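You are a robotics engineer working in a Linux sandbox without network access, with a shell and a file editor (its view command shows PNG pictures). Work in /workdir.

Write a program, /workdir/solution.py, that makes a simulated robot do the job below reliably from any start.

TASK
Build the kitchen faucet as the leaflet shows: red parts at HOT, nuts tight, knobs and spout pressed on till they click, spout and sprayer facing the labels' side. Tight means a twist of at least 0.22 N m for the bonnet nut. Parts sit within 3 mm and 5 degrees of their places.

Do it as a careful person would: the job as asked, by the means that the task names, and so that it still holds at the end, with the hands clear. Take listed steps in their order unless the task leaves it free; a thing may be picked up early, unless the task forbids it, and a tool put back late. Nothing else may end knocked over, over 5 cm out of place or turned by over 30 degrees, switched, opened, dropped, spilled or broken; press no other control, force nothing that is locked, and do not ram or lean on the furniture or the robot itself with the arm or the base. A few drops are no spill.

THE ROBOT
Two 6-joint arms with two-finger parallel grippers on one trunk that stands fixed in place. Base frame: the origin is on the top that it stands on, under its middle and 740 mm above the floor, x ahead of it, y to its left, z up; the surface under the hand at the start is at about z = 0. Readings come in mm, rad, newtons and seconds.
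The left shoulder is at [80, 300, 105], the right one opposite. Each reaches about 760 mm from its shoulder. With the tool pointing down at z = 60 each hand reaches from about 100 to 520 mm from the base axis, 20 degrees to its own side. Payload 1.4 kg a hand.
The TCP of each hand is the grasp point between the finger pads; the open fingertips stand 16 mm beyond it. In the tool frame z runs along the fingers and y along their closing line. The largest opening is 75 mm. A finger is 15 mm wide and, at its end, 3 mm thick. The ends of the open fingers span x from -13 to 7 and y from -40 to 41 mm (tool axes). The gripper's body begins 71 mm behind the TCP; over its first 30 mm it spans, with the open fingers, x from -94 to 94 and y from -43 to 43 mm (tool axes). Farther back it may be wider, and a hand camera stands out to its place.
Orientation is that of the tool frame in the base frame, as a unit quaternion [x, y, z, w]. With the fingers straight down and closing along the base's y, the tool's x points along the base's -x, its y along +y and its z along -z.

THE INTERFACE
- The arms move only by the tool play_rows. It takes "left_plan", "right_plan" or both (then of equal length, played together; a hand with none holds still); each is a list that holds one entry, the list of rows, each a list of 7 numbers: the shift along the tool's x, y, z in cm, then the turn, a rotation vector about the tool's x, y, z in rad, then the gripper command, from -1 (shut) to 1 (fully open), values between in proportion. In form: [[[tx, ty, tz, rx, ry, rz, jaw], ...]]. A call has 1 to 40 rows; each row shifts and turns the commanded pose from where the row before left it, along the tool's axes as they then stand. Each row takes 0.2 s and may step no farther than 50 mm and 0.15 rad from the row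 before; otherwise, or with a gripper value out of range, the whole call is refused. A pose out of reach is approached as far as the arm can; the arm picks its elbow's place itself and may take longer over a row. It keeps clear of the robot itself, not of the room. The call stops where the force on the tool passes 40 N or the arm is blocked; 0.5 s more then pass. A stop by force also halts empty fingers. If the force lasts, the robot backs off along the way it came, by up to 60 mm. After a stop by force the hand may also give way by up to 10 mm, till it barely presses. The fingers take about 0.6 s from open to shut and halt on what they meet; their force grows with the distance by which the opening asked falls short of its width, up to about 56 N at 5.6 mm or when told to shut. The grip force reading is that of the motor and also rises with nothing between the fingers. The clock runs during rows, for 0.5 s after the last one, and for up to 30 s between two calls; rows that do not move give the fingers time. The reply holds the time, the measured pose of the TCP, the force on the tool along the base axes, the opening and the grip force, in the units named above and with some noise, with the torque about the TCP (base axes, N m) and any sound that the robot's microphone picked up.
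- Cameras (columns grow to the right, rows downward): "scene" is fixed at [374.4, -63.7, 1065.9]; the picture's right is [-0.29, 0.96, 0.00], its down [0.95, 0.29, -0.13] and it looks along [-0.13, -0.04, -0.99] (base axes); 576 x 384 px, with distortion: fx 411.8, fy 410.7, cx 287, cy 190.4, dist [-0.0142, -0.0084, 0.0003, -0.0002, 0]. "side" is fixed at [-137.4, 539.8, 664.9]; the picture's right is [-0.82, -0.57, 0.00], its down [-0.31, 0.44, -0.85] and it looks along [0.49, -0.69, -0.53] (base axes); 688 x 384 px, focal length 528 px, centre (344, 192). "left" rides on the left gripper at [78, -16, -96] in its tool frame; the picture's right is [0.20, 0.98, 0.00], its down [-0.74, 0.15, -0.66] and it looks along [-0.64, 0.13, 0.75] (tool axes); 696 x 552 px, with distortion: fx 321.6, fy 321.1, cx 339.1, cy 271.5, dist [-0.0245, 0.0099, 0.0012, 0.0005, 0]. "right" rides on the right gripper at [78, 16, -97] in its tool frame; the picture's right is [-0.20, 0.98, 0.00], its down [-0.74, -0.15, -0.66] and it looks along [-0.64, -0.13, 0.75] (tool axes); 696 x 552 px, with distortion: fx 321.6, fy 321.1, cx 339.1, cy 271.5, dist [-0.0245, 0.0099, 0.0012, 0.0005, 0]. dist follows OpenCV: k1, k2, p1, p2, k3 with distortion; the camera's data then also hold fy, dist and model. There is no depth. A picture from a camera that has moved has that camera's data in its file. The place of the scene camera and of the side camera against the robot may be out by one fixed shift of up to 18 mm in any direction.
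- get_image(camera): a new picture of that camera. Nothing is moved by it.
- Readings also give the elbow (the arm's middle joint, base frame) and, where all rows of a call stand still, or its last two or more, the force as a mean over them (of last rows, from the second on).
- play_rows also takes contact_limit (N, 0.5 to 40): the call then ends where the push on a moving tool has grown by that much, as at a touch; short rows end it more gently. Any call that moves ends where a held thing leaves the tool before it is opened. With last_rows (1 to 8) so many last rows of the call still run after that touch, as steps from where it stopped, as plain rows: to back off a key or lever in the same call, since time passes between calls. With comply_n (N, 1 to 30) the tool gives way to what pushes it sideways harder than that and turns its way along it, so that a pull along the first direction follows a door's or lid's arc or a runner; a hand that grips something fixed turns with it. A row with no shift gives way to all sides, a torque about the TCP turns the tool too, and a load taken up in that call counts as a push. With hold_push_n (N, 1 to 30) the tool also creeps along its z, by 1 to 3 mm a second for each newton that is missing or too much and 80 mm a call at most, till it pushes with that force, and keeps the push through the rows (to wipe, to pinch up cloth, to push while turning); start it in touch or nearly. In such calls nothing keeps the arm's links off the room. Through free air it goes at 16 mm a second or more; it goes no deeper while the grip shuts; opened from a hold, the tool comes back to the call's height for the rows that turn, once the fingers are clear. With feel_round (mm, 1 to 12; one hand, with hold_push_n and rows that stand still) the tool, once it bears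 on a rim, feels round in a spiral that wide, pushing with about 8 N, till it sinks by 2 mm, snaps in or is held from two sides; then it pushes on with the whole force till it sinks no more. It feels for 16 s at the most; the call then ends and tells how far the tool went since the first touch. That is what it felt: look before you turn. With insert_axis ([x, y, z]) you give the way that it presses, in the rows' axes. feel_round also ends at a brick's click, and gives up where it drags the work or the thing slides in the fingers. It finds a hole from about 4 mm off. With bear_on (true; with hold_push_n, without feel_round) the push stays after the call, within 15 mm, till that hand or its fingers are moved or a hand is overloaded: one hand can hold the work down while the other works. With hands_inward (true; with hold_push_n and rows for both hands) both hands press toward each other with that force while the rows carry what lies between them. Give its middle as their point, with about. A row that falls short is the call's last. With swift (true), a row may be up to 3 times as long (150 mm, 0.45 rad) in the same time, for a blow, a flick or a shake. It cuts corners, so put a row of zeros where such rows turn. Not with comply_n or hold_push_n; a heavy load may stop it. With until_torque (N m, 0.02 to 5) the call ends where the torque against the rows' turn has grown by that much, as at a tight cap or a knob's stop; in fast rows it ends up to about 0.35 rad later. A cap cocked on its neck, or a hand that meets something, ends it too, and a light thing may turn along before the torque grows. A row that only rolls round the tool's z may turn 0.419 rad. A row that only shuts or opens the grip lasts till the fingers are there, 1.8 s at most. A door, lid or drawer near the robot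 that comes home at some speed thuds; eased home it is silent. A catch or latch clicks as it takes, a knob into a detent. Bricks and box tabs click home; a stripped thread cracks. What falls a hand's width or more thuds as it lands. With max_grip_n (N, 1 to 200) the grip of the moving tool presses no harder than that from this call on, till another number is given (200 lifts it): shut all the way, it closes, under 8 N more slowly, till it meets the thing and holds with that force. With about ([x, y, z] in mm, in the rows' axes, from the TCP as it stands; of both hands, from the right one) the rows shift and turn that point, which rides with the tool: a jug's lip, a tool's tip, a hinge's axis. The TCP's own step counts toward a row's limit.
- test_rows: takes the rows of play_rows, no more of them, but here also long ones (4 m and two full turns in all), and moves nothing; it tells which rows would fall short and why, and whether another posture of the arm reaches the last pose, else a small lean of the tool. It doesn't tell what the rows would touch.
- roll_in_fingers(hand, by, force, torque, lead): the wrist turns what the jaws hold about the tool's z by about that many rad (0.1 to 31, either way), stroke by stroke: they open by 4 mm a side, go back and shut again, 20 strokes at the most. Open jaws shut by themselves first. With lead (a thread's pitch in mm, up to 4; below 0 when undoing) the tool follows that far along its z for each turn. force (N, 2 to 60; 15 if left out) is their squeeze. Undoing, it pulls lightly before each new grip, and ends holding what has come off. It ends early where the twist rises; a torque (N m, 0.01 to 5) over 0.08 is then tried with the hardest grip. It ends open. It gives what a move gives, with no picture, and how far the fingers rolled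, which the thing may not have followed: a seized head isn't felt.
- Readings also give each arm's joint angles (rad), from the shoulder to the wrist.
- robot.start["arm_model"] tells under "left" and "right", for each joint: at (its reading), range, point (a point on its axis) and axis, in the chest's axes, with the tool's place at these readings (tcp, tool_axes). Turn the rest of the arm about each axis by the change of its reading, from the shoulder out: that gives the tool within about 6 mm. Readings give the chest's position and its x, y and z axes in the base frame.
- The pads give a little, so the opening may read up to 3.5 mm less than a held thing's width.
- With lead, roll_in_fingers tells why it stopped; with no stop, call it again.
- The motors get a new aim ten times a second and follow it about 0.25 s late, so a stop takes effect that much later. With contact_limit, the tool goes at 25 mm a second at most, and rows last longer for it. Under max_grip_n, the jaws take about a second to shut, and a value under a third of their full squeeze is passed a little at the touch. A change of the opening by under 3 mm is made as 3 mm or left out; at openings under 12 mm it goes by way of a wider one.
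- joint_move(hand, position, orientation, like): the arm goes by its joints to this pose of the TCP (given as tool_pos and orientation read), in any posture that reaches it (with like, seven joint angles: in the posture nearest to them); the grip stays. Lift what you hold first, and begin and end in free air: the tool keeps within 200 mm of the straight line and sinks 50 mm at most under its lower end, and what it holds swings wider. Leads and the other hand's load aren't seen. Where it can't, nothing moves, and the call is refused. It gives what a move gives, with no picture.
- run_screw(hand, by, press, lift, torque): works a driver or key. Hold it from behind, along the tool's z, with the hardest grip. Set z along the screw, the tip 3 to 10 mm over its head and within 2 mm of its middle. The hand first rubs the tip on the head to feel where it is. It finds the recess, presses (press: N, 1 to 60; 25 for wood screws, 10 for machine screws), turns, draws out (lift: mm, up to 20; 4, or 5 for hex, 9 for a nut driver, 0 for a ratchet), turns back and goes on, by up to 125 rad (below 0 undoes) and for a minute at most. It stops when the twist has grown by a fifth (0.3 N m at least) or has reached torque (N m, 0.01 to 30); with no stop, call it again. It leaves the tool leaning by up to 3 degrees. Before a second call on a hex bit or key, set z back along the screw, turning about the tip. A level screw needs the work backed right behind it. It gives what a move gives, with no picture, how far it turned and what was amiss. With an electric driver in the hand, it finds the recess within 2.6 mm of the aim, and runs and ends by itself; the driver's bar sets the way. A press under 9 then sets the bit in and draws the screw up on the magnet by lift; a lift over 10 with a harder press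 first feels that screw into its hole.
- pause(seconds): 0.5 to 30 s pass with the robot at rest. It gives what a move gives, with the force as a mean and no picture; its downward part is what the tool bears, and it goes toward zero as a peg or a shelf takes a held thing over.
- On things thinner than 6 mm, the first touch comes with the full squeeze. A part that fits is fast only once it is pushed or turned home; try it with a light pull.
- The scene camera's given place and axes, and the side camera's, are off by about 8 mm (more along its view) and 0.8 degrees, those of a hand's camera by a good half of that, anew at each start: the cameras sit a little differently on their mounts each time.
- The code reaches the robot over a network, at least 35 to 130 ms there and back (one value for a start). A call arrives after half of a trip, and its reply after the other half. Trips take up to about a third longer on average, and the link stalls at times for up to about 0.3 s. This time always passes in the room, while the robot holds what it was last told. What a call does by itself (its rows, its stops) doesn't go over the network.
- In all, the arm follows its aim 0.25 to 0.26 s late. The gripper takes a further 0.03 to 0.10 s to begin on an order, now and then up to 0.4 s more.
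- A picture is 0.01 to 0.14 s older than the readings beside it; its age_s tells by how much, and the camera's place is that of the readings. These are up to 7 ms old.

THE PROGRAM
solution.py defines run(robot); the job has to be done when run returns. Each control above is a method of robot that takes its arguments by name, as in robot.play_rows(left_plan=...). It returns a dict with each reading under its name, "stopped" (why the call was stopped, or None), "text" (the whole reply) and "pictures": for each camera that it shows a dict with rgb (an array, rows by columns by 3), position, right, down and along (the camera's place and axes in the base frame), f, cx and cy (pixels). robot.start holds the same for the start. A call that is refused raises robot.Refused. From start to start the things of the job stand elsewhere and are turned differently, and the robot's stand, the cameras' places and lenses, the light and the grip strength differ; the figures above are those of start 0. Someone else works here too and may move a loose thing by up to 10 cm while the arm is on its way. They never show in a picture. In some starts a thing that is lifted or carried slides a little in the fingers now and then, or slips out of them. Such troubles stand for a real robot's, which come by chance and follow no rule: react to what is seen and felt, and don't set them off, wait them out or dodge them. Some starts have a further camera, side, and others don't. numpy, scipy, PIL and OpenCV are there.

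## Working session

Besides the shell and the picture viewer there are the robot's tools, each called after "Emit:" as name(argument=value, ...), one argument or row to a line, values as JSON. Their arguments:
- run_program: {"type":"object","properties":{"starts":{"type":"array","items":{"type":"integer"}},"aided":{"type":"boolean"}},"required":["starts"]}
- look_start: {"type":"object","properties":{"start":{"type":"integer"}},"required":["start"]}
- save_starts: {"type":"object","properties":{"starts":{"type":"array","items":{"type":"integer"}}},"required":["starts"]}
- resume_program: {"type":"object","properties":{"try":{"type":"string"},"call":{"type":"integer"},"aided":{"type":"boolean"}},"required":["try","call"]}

Start 0 reads:
clock: 0.0
left_tool_pos: [397.7, 295.6, 114.8]
left_orientation: [0.0, 1.0, -0.004, -0.006]
left_force: [-1.0, 0.4, 0.8]
left_wrist_torque: [-0.01, -0.03, 0.01]
left_finger_gap: 75.0
left_finger_force: 0.0
left_joint angles: [0.009, 0.44, 0.0, 1.328, 1.386, 1.564, 0.009]
left_elbow: [193.0, 298.9, 344.0]
right_tool_pos: [397.1, -296.3, 120.7]
right_orientation: [0.002, 1.0, 0.003, -0.015]
right_force: [0.2, 0.6, -0.6]
right_wrist_torque: [0.0, -0.02, 0.01]
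right_finger_gap: 75.0
right_finger_force: 0.0
right_joint angles: [0.007, 0.459, 0.0, 1.281, 1.431, 1.566, 0.01]
right_elbow: [197.0, -299.0, 341.8]
chest position: [-0.1, -0.0, 105.1]
chest axes: [[1.0, 0.0, 0.0], [0.0, 1.0, 0.0], [0.0, 0.0, 1.0]]
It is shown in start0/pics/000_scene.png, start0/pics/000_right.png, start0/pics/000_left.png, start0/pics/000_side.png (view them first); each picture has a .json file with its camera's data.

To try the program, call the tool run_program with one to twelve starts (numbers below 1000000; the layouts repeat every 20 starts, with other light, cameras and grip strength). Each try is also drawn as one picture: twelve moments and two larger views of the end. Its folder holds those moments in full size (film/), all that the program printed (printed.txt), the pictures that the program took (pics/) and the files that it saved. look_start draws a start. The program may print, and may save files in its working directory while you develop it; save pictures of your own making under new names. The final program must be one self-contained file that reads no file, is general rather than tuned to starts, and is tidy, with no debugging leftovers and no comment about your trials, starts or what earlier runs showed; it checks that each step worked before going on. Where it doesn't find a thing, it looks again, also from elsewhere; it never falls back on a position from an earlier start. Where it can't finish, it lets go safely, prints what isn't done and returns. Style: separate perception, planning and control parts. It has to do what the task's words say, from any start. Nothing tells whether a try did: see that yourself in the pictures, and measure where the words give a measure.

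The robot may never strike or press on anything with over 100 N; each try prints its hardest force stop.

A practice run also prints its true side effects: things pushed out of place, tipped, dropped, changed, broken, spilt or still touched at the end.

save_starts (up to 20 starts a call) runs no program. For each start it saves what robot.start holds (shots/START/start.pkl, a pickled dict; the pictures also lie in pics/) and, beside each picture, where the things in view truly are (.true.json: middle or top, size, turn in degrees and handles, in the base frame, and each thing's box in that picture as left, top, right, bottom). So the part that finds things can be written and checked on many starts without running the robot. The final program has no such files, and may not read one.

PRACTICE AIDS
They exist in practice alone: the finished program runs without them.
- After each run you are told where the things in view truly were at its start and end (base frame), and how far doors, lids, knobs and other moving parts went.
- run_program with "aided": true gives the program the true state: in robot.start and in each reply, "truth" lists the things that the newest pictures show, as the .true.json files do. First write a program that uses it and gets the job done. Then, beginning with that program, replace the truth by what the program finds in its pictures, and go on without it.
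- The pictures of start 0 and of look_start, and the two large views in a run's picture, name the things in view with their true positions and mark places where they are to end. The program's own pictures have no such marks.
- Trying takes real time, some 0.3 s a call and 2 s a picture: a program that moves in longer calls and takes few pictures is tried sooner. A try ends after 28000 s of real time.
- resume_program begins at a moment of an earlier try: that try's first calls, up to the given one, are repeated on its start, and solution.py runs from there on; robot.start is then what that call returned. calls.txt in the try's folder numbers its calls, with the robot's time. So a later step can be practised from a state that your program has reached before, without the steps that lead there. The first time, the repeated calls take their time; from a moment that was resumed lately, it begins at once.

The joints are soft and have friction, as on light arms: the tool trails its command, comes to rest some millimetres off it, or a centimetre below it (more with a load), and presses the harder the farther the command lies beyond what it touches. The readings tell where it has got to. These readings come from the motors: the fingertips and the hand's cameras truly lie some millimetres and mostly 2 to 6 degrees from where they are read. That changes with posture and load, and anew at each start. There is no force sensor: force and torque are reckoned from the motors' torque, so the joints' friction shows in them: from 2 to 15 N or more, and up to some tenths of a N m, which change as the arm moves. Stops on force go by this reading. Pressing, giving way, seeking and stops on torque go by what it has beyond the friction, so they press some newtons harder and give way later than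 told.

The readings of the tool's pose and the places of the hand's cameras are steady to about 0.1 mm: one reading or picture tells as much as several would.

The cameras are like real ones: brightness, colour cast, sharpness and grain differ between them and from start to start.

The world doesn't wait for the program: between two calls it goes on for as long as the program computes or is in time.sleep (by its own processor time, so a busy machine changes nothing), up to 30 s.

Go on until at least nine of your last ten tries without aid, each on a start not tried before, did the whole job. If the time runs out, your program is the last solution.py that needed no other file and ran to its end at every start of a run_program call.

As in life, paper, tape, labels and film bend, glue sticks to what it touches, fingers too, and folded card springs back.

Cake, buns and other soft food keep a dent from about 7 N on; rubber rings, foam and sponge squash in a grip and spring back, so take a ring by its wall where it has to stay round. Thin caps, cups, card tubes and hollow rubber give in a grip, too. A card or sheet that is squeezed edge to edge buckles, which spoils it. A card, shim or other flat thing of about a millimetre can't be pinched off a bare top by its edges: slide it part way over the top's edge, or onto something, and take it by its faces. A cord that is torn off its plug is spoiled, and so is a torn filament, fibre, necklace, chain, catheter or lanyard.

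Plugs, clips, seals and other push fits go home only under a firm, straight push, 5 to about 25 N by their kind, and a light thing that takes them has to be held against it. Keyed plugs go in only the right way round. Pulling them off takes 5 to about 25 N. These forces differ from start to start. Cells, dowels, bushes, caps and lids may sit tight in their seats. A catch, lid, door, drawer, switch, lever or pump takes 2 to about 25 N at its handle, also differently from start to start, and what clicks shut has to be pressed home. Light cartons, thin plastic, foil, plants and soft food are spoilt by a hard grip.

```bash
cd /workdir; ls -laR . | head -50; cat start0/pics/*.json; nproc; free -g; python3 -c "import cv2,scipy,numpy,sys;print(cv2.__version__,scipy.__version__,numpy.__version__,sys.version)"
```

```text
.:
total 16
drwxr-xr-x  4 agent agent 4096 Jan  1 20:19 .
drwxr-xr-x 22 root  root  4096 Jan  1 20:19 ..
drwxr-xr-x  2 agent agent 4096 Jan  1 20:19 pics
drwxr-xr-x  3 agent agent 4096 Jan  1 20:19 start0

./pics:
total 8
drwxr-xr-x 2 agent agent 4096 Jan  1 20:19 .
drwxr-xr-x 4 agent agent 4096 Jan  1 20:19 ..

./start0:
total 12
drwxr-xr-x 3 agent agent 4096 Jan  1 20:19 .
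drwxr-xr-x 4 agent agent 4096 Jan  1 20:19 ..
drwxr-xr-x 2 agent agent 4096 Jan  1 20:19 pics

./start0/pics:
total 1584
drwxr-xr-x 2 agent agent   4096 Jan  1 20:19 .
drwxr-xr-x 3 agent agent   4096 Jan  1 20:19 ..
-rw-r--r-- 1 agent agent    273 Jan  1  1970 000_left.json
-rw-r--r-- 1 agent agent 433604 Jan  1  1970 000_left.png
-rw-r--r-- 1 agent agent    273 Jan  1  1970 000_right.json
-rw-r--r-- 1 agent agent 429655 Jan  1  1970 000_right.png
-rw-r--r-- 1 agent agent    275 Jan  1  1970 000_scene.json
-rw-r--r-- 1 agent agent 344561 Jan  1  1970 000_scene.png
-rw-r--r-- 1 agent agent    196 Jan  1  1970 000_side.json
-rw-r--r-- 1 agent agent 383650 Jan  1  1970 000_side.png
{"position": [320.7, 279.4, 212.5], "right": [-0.202, 0.9794, -0.0021], "down": [0.7479, 0.1556, 0.6454], "along": [0.6324, 0.1287, -0.7639], "f": 321.6, "cx": 339.1, "cy": 271.5, "fy": 321.1, "dist": [-0.0245, 0.0099, 0.0012, 0.0005, 0], "model": "radial", "age_s": 0.126}{"position": [322.1, -279.6, 219.0], "right": [0.2076, 0.9783, 0.0001], "down": [0.7581, -0.1609, 0.632], "along": [0.6183, -0.1311, -0.775], "f": 321.6, "cx": 339.1, "cy": 271.5, "fy": 321.1, "dist": [-0.0245, 0.0099, 0.0012, 0.0005, 0], "model": "radial", "age_s": 0.122}{"position": [374.4, -63.7, 1065.9], "right": [-0.2924, 0.9563, 0.0], "down": [0.9477, 0.2898, -0.1337], "along": [-0.1278, -0.0391, -0.991], "f": 411.8, "cx": 287.0, "cy": 190.4, "fy": 410.7, "dist": [-0.0142, -0.0084, 0.0003, -0.0002, 0], "model": "radial", "age_s": 0.112}{"position": [-137.4, 539.8, 664.9], "right": [-0.8186, -0.5743, 0.0], "down": [-0.307, 0.4377, -0.8451], "along": [0.4853, -0.6918, -0.5346], "f": 527.5, "cx": 344.0, "cy": 192.0, "age_s": 0.112}2
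               total        used        free      shared  buff/cache   available
Mem:               3           0           3           0           0           3
Swap:              0           0           0
4.12.0 1.16.1 2.3.5 3.13.15 (main, Aug  5 2026, 12:25:43) [GCC 15.3.0]
```

View /workdir/start0/pics/000_scene.png

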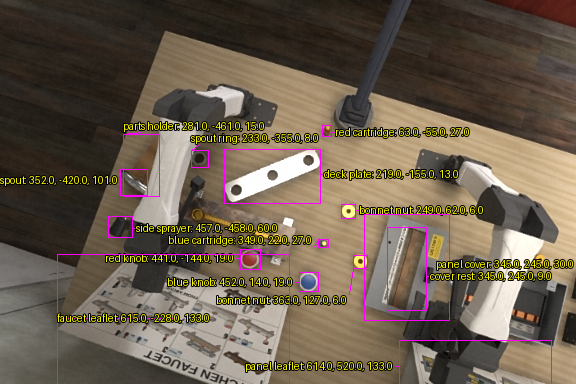

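View /workdir/start0/pics/000_right.png

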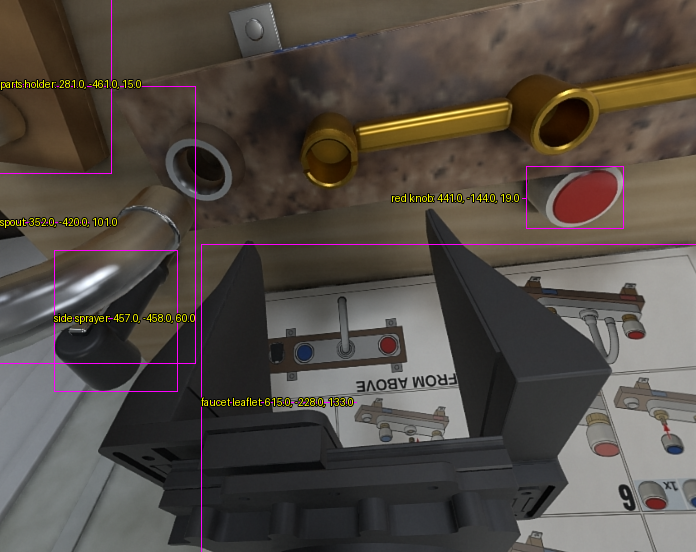

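View /workdir/start0/pics/000_left.png

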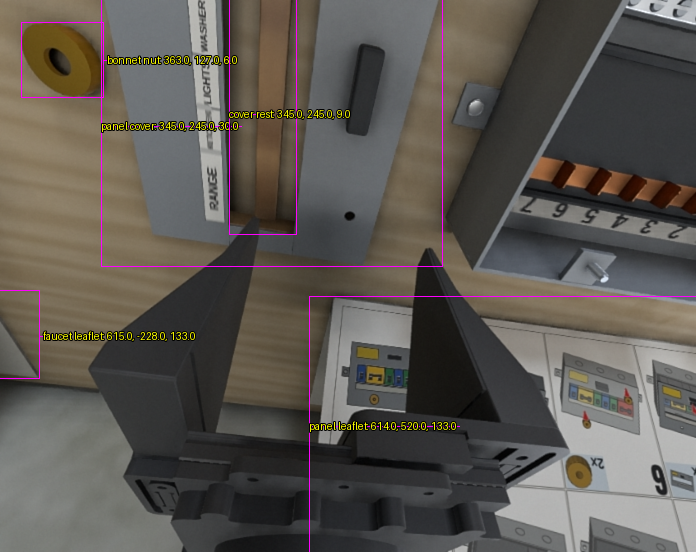

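View /workdir/start0/pics/000_side.png

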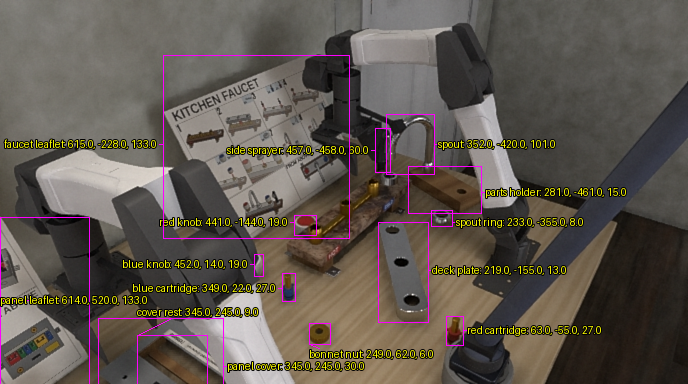

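Emit:
save_starts(
  starts=[0,1,2,3,4,5,6,7,8,9,10,11,12,13,14,15,16,17,18,19],
)

```text
shots/0: start.pkl, pics/000_scene.true.json, pics/000_right.true.json, pics/000_left.true.json, pics/000_side.true.json
shots/1: start.pkl, pics/000_scene.true.json, pics/000_right.true.json, pics/000_left.true.json, pics/000_side.true.json
shots/2: start.pkl, pics/000_scene.true.json, pics/000_right.true.json, pics/000_left.true.json, pics/000_side.true.json
shots/3: start.pkl, pics/000_scene.true.json, pics/000_right.true.json, pics/000_left.true.json, pics/000_side.true.json
shots/4: start.pkl, pics/000_scene.true.json, pics/000_right.true.json, pics/000_left.true.json, pics/000_side.true.json
shots/5: start.pkl, pics/000_scene.true.json, pics/000_right.true.json, pics/000_left.true.json, pics/000_side.true.json
shots/6: start.pkl, pics/000_scene.true.json, pics/000_right.true.json, pics/000_left.true.json, pics/000_side.true.json
shots/7: start.pkl, pics/000_scene.true.json, pics/000_right.true.json, pics/000_left.true.json, pics/000_side.true.json
shots/8: start.pkl, pics/000_scene.true.json, pics/000_right.true.json, pics/000_left.true.json, pics/000_side.true.json
shots/9: start.pkl, pics/000_scene.true.json, pics/000_right.true.json, pics/000_left.true.json, pics/000_side.true.json
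shots/10: start.pkl, pics/000_scene.true.json, pics/000_right.true.json, pics/000_left.true.json, pics/000_side.true.json
shots/11: start.pkl, pics/000_scene.true.json, pics/000_right.true.json, pics/000_left.true.json, pics/000_side.true.json
shots/12: start.pkl, pics/000_scene.true.json, pics/000_right.true.json, pics/000_left.true.json, pics/000_side.true.json
shots/13: start.pkl, pics/000_scene.true.json, pics/000_right.true.json, pics/000_left.true.json, pics/000_side.true.json
shots/14: start.pkl, pics/000_scene.true.json, pics/000_right.true.json, pics/000_left.true.json, pics/000_side.true.json
shots/15: start.pkl, pics/000_scene.true.json, pics/000_right.true.json, pics/000_left.true.json, pics/000_side.true.json
shots/16: start.pkl, pics/000_scene.true.json, pics/000_right.true.json, pics/000_left.true.json, pics/000_side.true.json
shots/17: start.pkl, pics/000_scene.true.json, pics/000_right.true.json, pics/000_left.true.json, pics/000_side.true.json
shots/18: start.pkl, pics/000_scene.true.json, pics/000_right.true.json, pics/000_left.true.json, pics/000_side.true.json
shots/19: start.pkl, pics/000_scene.true.json, pics/000_right.true.json, pics/000_left.true.json, pics/000_side.true.json
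```

```bash
cd /workdir; ls shots/0/pics; for f in shots/0/pics/*.true.json; do echo $f; cat $f; echo; done; python3 -c "
import pickle
d=pickle.load(open('shots/0/start.pkl','rb'))
for k,v in d.items():
    if k=='pictures':
        for c,p in v.items(): print(c,{a:(b if a!='rgb' else b.shape) for a,b in p.items()})
    else: print(k,':',v)
"
```

```text
000_left.json
000_left.png
000_left.true.json
000_right.json
000_right.png
000_right.true.json
000_scene.json
000_scene.png
000_scene.true.json
000_side.json
000_side.png
000_side.true.json
shots/0/pics/000_left.true.json
{"time_s": 0.0, "things": [{"name": "deck plate", "centre": [219.0, -155.0, 13.0], "size": [258.0, 54.0, 25.0], "yaw": 130.0, "tilt": 0, "foot_top_z": [0.0, 25.0]}, {"name": "red cartridge", "centre": [63.0, -55.0, 27.0], "size": [26.0, 20.0, 54.0], "yaw": 13.0, "tilt": 0, "foot_top_z": [0.0, 54.0]}, {"name": "blue cartridge", "centre": [349.0, 22.0, 27.0], "size": [26.0, 20.0, 54.0], "yaw": -97.0, "tilt": 0, "foot_top_z": [0.0, 54.0]}, {"name": "spout ring", "centre": [233.0, -355.0, 8.0], "size": [42.0, 42.0, 15.0], "yaw": -36.0, "tilt": 0, "foot_top_z": [0.0, 15.0]}, {"name": "side sprayer", "centre": [457.0, -458.0, 60.0], "size": [34.0, 49.0, 120.0], "yaw": 77.0, "tilt": 0, "foot_top_z": [0.0, 120.0]}, {"name": "bonnet nut", "centre": [249.0, 62.0, 6.0], "size": [35.0, 35.0, 12.0], "yaw": -86.0, "tilt": 0, "foot_top_z": [0.0, 12.0]}, {"name": "red knob", "centre": [441.0, -144.0, 19.0], "size": [47.0, 47.0, 37.0], "yaw": -178.0, "tilt": 0, "foot_top_z": [0.0, 37.0]}, {"name": "bonnet nut", "centre": [363.0, 127.0, 6.0], "size": [35.0, 35.0, 12.0], "yaw": -76.0, "tilt": 0, "foot_top_z": [0.0, 12.0], "box": [21, 22, 103, 97]}, {"name": "blue knob", "centre": [452.0, 14.0, 19.0], "size": [47.0, 47.0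, 37.0], "yaw": 61.0, "tilt": 0, "foot_top_z": [0.0, 37.0]}, {"name": "spout", "centre": [352.0, -420.0, 101.0], "size": [27.0, 145.0, 191.0], "yaw": 162.0, "tilt": 1, "foot_top_z": [3.0, 198.0]}, {"name": "panel cover", "centre": [345.0, 245.0, 30.0], "size": [242.0, 160.0, 24.0], "yaw": -180.0, "tilt": 0, "foot_top_z": [18.0, 42.0], "box": [101, -9, 442, 266]}, {"name": "cover rest", "centre": [345.0, 245.0, 9.0], "size": [110.0, 236.0, 18.0], "yaw": -90.0, "tilt": 0, "foot_top_z": [0.0, 18.0], "box": [229, -9, 296, 234]}, {"name": "faucet leaflet", "centre": [615.0, -228.0, 133.0], "size": [420.0, 193.0, 265.0], "yaw": -91.0, "tilt": 0, "foot_top_z": [0.0, 265.0], "box": [-18, 290, 39, 378]}, {"name": "parts holder", "centre": [281.0, -461.0, 15.0], "size": [70.0, 170.0, 30.0], "yaw": -108.0, "tilt": 0, "foot_top_z": [0.0, 30.0]}, {"name": "panel leaflet", "centre": [614.0, 520.0, 133.0], "size": [420.0, 193.0, 265.0], "yaw": -90.0, "tilt": 0, "foot_top_z": [0.0, 265.0], "box": [309, 296, 700, 557]}]}
shots/0/pics/000_right.true.json
{"time_s": 0.0, "things": [{"name": "deck plate", "centre": [219.0, -155.0, 13.0], "size": [258.0, 54.0, 25.0], "yaw": 130.0, "tilt": 0, "foot_top_z": [0.0, 25.0]}, {"name": "red cartridge", "centre": [63.0, -55.0, 27.0], "size": [26.0, 20.0, 54.0], "yaw": 13.0, "tilt": 0, "foot_top_z": [0.0, 54.0]}, {"name": "blue cartridge", "centre": [349.0, 22.0, 27.0], "size": [26.0, 20.0, 54.0], "yaw": -97.0, "tilt": 0, "foot_top_z": [0.0, 54.0]}, {"name": "spout ring", "centre": [233.0, -355.0, 8.0], "size": [42.0, 42.0, 15.0], "yaw": -36.0, "tilt": 0, "foot_top_z": [0.0, 15.0]}, {"name": "side sprayer", "centre": [457.0, -458.0, 60.0], "size": [34.0, 49.0, 120.0], "yaw": 77.0, "tilt": 0, "foot_top_z": [0.0, 120.0], "box": [54, 250, 177, 391]}, {"name":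 "bonnet nut", "centre": [249.0, 62.0, 6.0], "size": [35.0, 35.0, 12.0], "yaw": -86.0, "tilt": 0, "foot_top_z": [0.0, 12.0]}, {"name": "red knob", "centre": [441.0, -144.0, 19.0], "size": [47.0, 47.0, 37.0], "yaw": -178.0, "tilt": 0, "foot_top_z": [0.0, 37.0], "box": [526, 166, 623, 228]}, {"name": "bonnet nut", "centre": [363.0, 127.0, 6.0], "size": [35.0, 35.0, 12.0], "yaw": -76.0, "tilt": 0, "foot_top_z": [0.0, 12.0]}, {"name": "blue knob", "centre": [452.0, 14.0, 19.0], "size": [47.0, 47.0, 37.0], "yaw": 61.0, "tilt": 0, "foot_top_z": [0.0, 37.0]}, {"name": "spout", "centre": [352.0, -420.0, 101.0], "size": [27.0, 145.0, 191.0], "yaw": 162.0, "tilt": 1, "foot_top_z": [3.0, 198.0], "box": [-18, 86, 195, 363]}, {"name": "panel cover", "centre": [345.0, 245.0, 30.0], "size": [242.0, 160.0, 24.0], "yaw": -180.0, "tilt": 0, "foot_top_z": [18.0, 42.0]}, {"name": "cover rest", "centre": [345.0, 245.0, 9.0], "size": [110.0, 236.0, 18.0], "yaw": -90.0, "tilt": 0, "foot_top_z": [0.0, 18.0]}, {"name": "faucet leaflet", "centre": [615.0, -228.0, 133.0], "size": [420.0, 193.0, 265.0], "yaw": -91.0, "tilt": 0, "foot_top_z": [0.0, 265.0], "box": [201, 244, 700, 557]}, {"name": "parts holder", "centre": [281.0, -461.0, 15.0], "size": [70.0, 170.0, 30.0], "yaw": -108.0, "tilt": 0, "foot_top_z": [0.0, 30.0], "box": [-19, -10, 111, 173]}, {"name": "panel leaflet", "centre": [614.0, 520.0, 133.0], "size": [420.0, 193.0, 265.0], "yaw": -90.0, "tilt": 0, "foot_top_z": [0.0, 265.0]}]}
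shots/0/pics/000_scene.true.json
{"time_s": 0.0, "things": [{"name": "deck plate", "centre": [219.0, -155.0, 13.0], "size": [258.0, 54.0, 25.0], "yaw": 130.0, "tilt": 0, "foot_top_z": [0.0, 25.0], "box": [224, 149, 320, 203]}, {"name": "red cartridge", "centre": [63.0, -55.0, 27.0], "size": [26.0, 20.0, 54.0], "yaw": 13.0, "tilt": 0, "foot_top_z": [0.0, 54.0], "box": [322, 125, 331, 136]}, {"name": "blue cartridge", "centre": [349.0, 22.0, 27.0], "size": [26.0, 20.0, 54.0], "yaw": -97.0, "tilt": 0, "foot_top_z": [0.0, 54.0], "box": [318, 239, 328, 247]}, {"name": "spout ring", "centre": [233.0, -355.0, 8.0], "size": [42.0, 42.0, 15.0], "yaw": -36.0, "tilt": 0, "foot_top_z": [0.0, 15.0], "box": [191, 150, 208, 167]}, {"name": "side sprayer", "centre": [457.0, -458.0, 60.0], "size": [34.0, 49.0, 120.0], "yaw": 77.0, "tilt": 0, "foot_top_z": [0.0, 120.0], "box": [108, 216, 132, 237]}, {"name": "bonnet nut", "centre": [249.0, 62.0, 6.0], "size": [35.0, 35.0, 12.0], "yaw": -86.0, "tilt": 0, "foot_top_z": [0.0, 12.0], "box": [341, 204, 355, 218]}, {"name": "red knob", "centre": [441.0, -144.0, 19.0], "size": [47.0, 47.0, 37.0], "yaw": -178.0, "tilt": 0, "foot_top_z": [0.0, 37.0], "box": [240, 249, 260, 269]}, {"name": "bonnet nut", "centre": [363.0, 127.0, 6.0], "size": [35.0, 35.0, 12.0], "yaw": -76.0, "tilt": 0, "foot_top_z": [0.0, 12.0], "box": [353, 255, 367, 268]}, {"name": "blue knob", "centre": [452.0, 14.0, 19.0], "size": [47.0, 47.0, 37.0], "yaw": 61.0, "tilt": 0, "foot_top_z": [0.0, 37.0], "box": [299, 272, 318, 291]}, {"name": "spout", "centre": [352.0, -420.0, 101.0], "size": [27.0, 145.0, 191.0], "yaw": 162.0, "tilt": 1, "foot_top_z": [3.0, 198.0], "box": [120, 169, 147, 195]}, {"name": "panel cover", "centre": [345.0, 245.0, 30.0], "size": [242.0, 160.0, 24.0], "yaw":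 -180.0, "tilt": 0, "foot_top_z": [18.0, 42.0], "box": [364, 214, 449, 320]}, {"name": "cover rest", "centre": [345.0, 245.0, 9.0], "size": [110.0, 236.0, 18.0], "yaw": -90.0, "tilt": 0, "foot_top_z": [0.0, 18.0], "box": [387, 227, 426, 310]}, {"name": "faucet leaflet", "centre": [615.0, -228.0, 133.0], "size": [420.0, 193.0, 265.0], "yaw": -91.0, "tilt": 0, "foot_top_z": [0.0, 265.0], "box": [57, 254, 289, 387]}, {"name": "parts holder", "centre": [281.0, -461.0, 15.0], "size": [70.0, 170.0, 30.0], "yaw": -108.0, "tilt": 0, "foot_top_z": [0.0, 30.0], "box": [123, 134, 159, 196]}, {"name": "panel leaflet", "centre": [614.0, 520.0, 133.0], "size": [420.0, 193.0, 265.0], "yaw": -90.0, "tilt": 0, "foot_top_z": [0.0, 265.0], "box": [399, 340, 551, 387]}]}
shots/0/pics/000_side.true.json
{"time_s": 0.0, "things": [{"name": "deck plate", "centre": [219.0, -155.0, 13.0], "size": [258.0, 54.0, 25.0], "yaw": 130.0, "tilt": 0, "foot_top_z": [0.0, 25.0], "box": [378, 222, 428, 322]}, {"name": "red cartridge", "centre": [63.0, -55.0, 27.0], "size": [26.0, 20.0, 54.0], "yaw": 13.0, "tilt": 0, "foot_top_z": [0.0, 54.0], "box": [446, 316, 463, 345]}, {"name": "blue cartridge", "centre": [349.0, 22.0, 27.0], "size": [26.0, 20.0, 54.0], "yaw": -97.0, "tilt": 0, "foot_top_z": [0.0, 54.0], "box": [282, 273, 295, 301]}, {"name": "spout ring", "centre": [233.0, -355.0, 8.0], "size": [42.0, 42.0, 15.0], "yaw": -36.0, "tilt": 0, "foot_top_z": [0.0, 15.0], "box": [431, 210, 452, 226]}, {"name": "side sprayer", "centre": [457.0, -458.0, 60.0], "size": [34.0, 49.0, 120.0], "yaw": 77.0, "tilt": 0, "foot_top_z": [0.0, 120.0], "box": [375, 128, 390, 172]}, {"name": "bonnet nut", "centre": [249.0, 62.0, 6.0], "size": [35.0, 35.0, 12.0], "yaw": -86.0, "tilt": 0, "foot_top_z": [0.0, 12.0], "box": [309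, 323, 330, 344]}, {"name": "red knob", "centre": [441.0, -144.0, 19.0], "size": [47.0, 47.0, 37.0], "yaw": -178.0, "tilt": 0, "foot_top_z": [0.0, 37.0], "box": [294, 215, 316, 235]}, {"name": "bonnet nut", "centre": [363.0, 127.0, 6.0], "size": [35.0, 35.0, 12.0], "yaw": -76.0, "tilt": 0, "foot_top_z": [0.0, 12.0]}, {"name": "blue knob", "centre": [452.0, 14.0, 19.0], "size": [47.0, 47.0, 37.0], "yaw": 61.0, "tilt": 0, "foot_top_z": [0.0, 37.0], "box": [254, 254, 263, 276]}, {"name": "spout", "centre": [352.0, -420.0, 101.0], "size": [27.0, 145.0, 191.0], "yaw": 162.0, "tilt": 1, "foot_top_z": [3.0, 198.0], "box": [386, 114, 434, 174]}, {"name": "panel cover", "centre": [345.0, 245.0, 30.0], "size": [242.0, 160.0, 24.0], "yaw": -180.0, "tilt": 0, "foot_top_z": [18.0, 42.0], "box": [98, 318, 223, 384]}, {"name": "cover rest", "centre": [345.0, 245.0, 9.0], "size": [110.0, 236.0, 18.0], "yaw": -90.0, "tilt": 0, "foot_top_z": [0.0, 18.0], "box": [137, 335, 207, 384]}, {"name": "faucet leaflet", "centre": [615.0, -228.0, 133.0], "size": [420.0, 193.0, 265.0], "yaw": -91.0, "tilt": 0, "foot_top_z": [0.0, 265.0], "box": [163, 55, 349, 238]}, {"name": "parts holder", "centre": [281.0, -461.0, 15.0], "size": [70.0, 170.0, 30.0], "yaw": -108.0, "tilt": 0, "foot_top_z": [0.0, 30.0], "box": [408, 166, 481, 213]}, {"name": "panel leaflet", "centre": [614.0, 520.0, 133.0], "size": [420.0, 193.0, 265.0], "yaw": -90.0, "tilt": 0, "foot_top_z": [0.0, 265.0], "box": [0, 217, 89, 384]}]}
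stopped : None
text : clock: 0.0
left_tool_pos: [397.7, 295.6, 114.8]
left_orientation: [0.0, 1.0, -0.004, -0.006]
left_force: [-1.0, 0.4, 0.8]
left_wrist_torque: [-0.01, -0.03, 0.01]
left_finger_gap: 75.0
left_finger_force: 0.0
left_joint angles: [0.009, 0.44, 0.0, 1.328, 1.386, 1.564, 0.009]
left_elbow: [193.0, 298.9, 344.0]
right_tool_pos: [397.1, -296.3, 120.7]
right_orientation: [0.002, 1.0, 0.003, -0.015]
right_force: [0.2, 0.6, -0.6]
right_wrist_torque: [0.0, -0.02, 0.01]
right_finger_gap: 75.0
right_finger_force: 0.0
right_joint angles: [0.007, 0.459, 0.0, 1.281, 1.431, 1.566, 0.01]
right_elbow: [197.0, -299.0, 341.8]
chest position: [-0.1, -0.0, 105.1]
chest axes: [[1.0, 0.0, 0.0], [0.0, 1.0, 0.0], [0.0, 0.0, 1.0]]
clock : 0.0
left_tool_pos : [397.7, 295.6, 114.8]
left_orientation : [0.0, 1.0, -0.004, -0.006]
left_force : [-1.0, 0.4, 0.8]
left_wrist_torque : [-0.01, -0.03, 0.01]
left_finger_gap : 75.0
left_finger_force : 0.0
left_joint angles : [0.009, 0.44, 0.0, 1.328, 1.386, 1.564, 0.009]
left_elbow : [193.0, 298.9, 344.0]
right_tool_pos : [397.1, -296.3, 120.7]
right_orientation : [0.002, 1.0, 0.003, -0.015]
right_force : [0.2, 0.6, -0.6]
right_wrist_torque : [0.0, -0.02, 0.01]
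right_finger_gap : 75.0
right_finger_force : 0.0
right_joint angles : [0.007, 0.459, 0.0, 1.281, 1.431, 1.566, 0.01]
right_elbow : [197.0, -299.0, 341.8]
chest position : [-0.1, -0.0, 105.1]
chest axes : [[1.0, 0.0, 0.0], [0.0, 1.0, 0.0], [0.0, 0.0, 1.0]]
scene {'position': array([ 374.4,  -63.7, 1065.9]), 'right': array([-0.2924,  0.9563,  0.    ]), 'down': array([ 0.9477,  0.2898, -0.1337]), 'along': array([-0.1278, -0.0391, -0.991 ]), 'f': 411.8, 'cx': 287.0, 'cy': 190.4, 'fy': 410.7, 'dist': array([-0.0142, -0.0084,  0.0003, -0.0002,  0.    ]), 'model': 'radial', 'age_s': 0.112, 'rgb': (384, 576, 3)}
right {'position': array([ 322.1, -279.6,  219. ]), 'right': array([2.076e-01, 9.783e-01, 1.000e-04]), 'down': array([ 0.7581, -0.1609,  0.632 ]), 'along': array([ 0.6183, -0.1311, -0.775 ]), 'f': 321.6, 'cx': 339.1, 'cy': 271.5, 'fy': 321.1, 'dist': array([-0.0245,  0.0099,  0.0012,  0.0005,  0.    ]), 'model': 'radial', 'age_s': 0.122, 'rgb': (552, 696, 3)}
left {'position': array([320.7, 279.4, 212.5]), 'right': array([-0.202 ,  0.9794, -0.0021]), 'down': array([0.7479, 0.1556, 0.6454]), 'along': array([ 0.6324,  0.1287, -0.7639]), 'f': 321.6, 'cx': 339.1, 'cy': 271.5, 'fy': 321.1, 'dist': array([-0.0245,  0.0099,  0.0012,  0.0005,  0.    ]), 'model': 'radial', 'age_s': 0.126, 'rgb': (552, 696, 3)}
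side {'position': array([-137.4,  539.8,  664.9]), 'right': array([-0.8186, -0.5743,  0.    ]), 'down': array([-0.307 ,  0.4377, -0.8451]), 'along': array([ 0.4853, -0.6918, -0.5346]), 'f': 527.5, 'cx': 344.0, 'cy': 192.0, 'age_s': 0.112, 'rgb': (384, 688, 3)}
arm_model : {'left': {'at': [0.00873, 0.44052, 0.0, 1.32785, 1.38614, 1.56451, 0.00908], 'range': [[-2.58309, 3.01942], [-1.53589, 2.05949], [0.0, 0.0], [0.03491, 3.05433], [-1.53589, 1.53589], [0.03491, 3.10669], [-2.05949, 2.05949]], 'point': [[60.0, 300.0, -40.9], [80.0, 299.8, 0.0], [80.0, 299.8, 0.0], [192.6, 298.8, 238.8], [444.6, 296.6, 249.6], [483.1, 296.3, 175.1], [443.2, 296.4, 140.3]], 'axis': [[0.0, 0.0, -1.0], [0.0087, 1.0, 0.0], [0.0, 0.0, 0.0], [0.0087, 1.0, 0.0], [0.0087, 1.0, 0.0], [0.9999, -0.0087, -0.0129], [0.0129, 0.0062, 0.9999]], 'slides': [False, False, False, False, False, False, False], 'tcp': [397.5, 295.6, 9.9], 'tool_axes': [[-0.9999, -0.0004, 0.0129], [-0.0005, 1.0, -0.0062], [-0.0129, -0.0062, -0.9999]]}, 'right': {'at': [0.00663, 0.45867, 0.0, 1.2816, 1.43187, 1.56504, 0.00977], 'range': [[-2.58309, 3.01942], [-1.53589, 2.05949], [0.0, 0.0], [0.03491, 3.05433], [-1.53589, 1.53589], [0.03491, 3.10669], [-2.05949, 2.05949]], 'point': [[60.0, -300.0, -40.9], [80.0, -299.8, 0.0], [80.0, -299.8, 0.0], [196.9, -299.1, 236.8], [448.5, -297.4, 254.6], [485.7, -297.2, 179.4], [445.1, -297.2, 145.3]], 'axis': [[0.0, 0.0, 1.0], [-0.0066, 1.0, 0.0], [0.0, 0.0, 0.0], [-0.0066, 1.0, 0.0], [-0.0066, 1.0, 0.0], [-0.9995, -0.0066, 0.0304], [-0.0304, 0.0056, -0.9995]], 'slides': [False, False, False, False, False, False, False], 'tcp': [397.2, -296.4, 15.7], 'tool_axes': [[-0.9995, 0.0031, 0.0305], [0.0033, 1.0, 0.0055], [-0.0304, 0.0056, -0.9995]]}}
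```

```bash
cd /workdir; mkdir -p tmp; python3 -c "
import cv2,numpy as np
for g in range(4):
    ims=[cv2.imread(f'shots/{i}/pics/000_scene.png') for i in range(g*6,min(20,g*6+6))]
    print([i.shape for i in ims])
    ims=[cv2.resize(i,(768,512)) for i in ims]
    while len(ims)<6: ims.append(np.zeros_like(ims[0]))
    cv2.imwrite(f'tmp/sc{g}.png',np.vstack([np.hstack(ims[k*2:k*2+2]) for k in range(3)]))
"
```

```text
[(384, 576, 3), (384, 576, 3), (384, 576, 3), (384, 576, 3), (384, 576, 3), (384, 576, 3)]
[(384, 576, 3), (384, 576, 3), (384, 576, 3), (384, 576, 3), (384, 576, 3), (384, 576, 3)]
[(384, 576, 3), (384, 576, 3), (384, 576, 3), (384, 576, 3), (384, 576, 3), (384, 576, 3)]
[(384, 576, 3), (384, 576, 3)]
```

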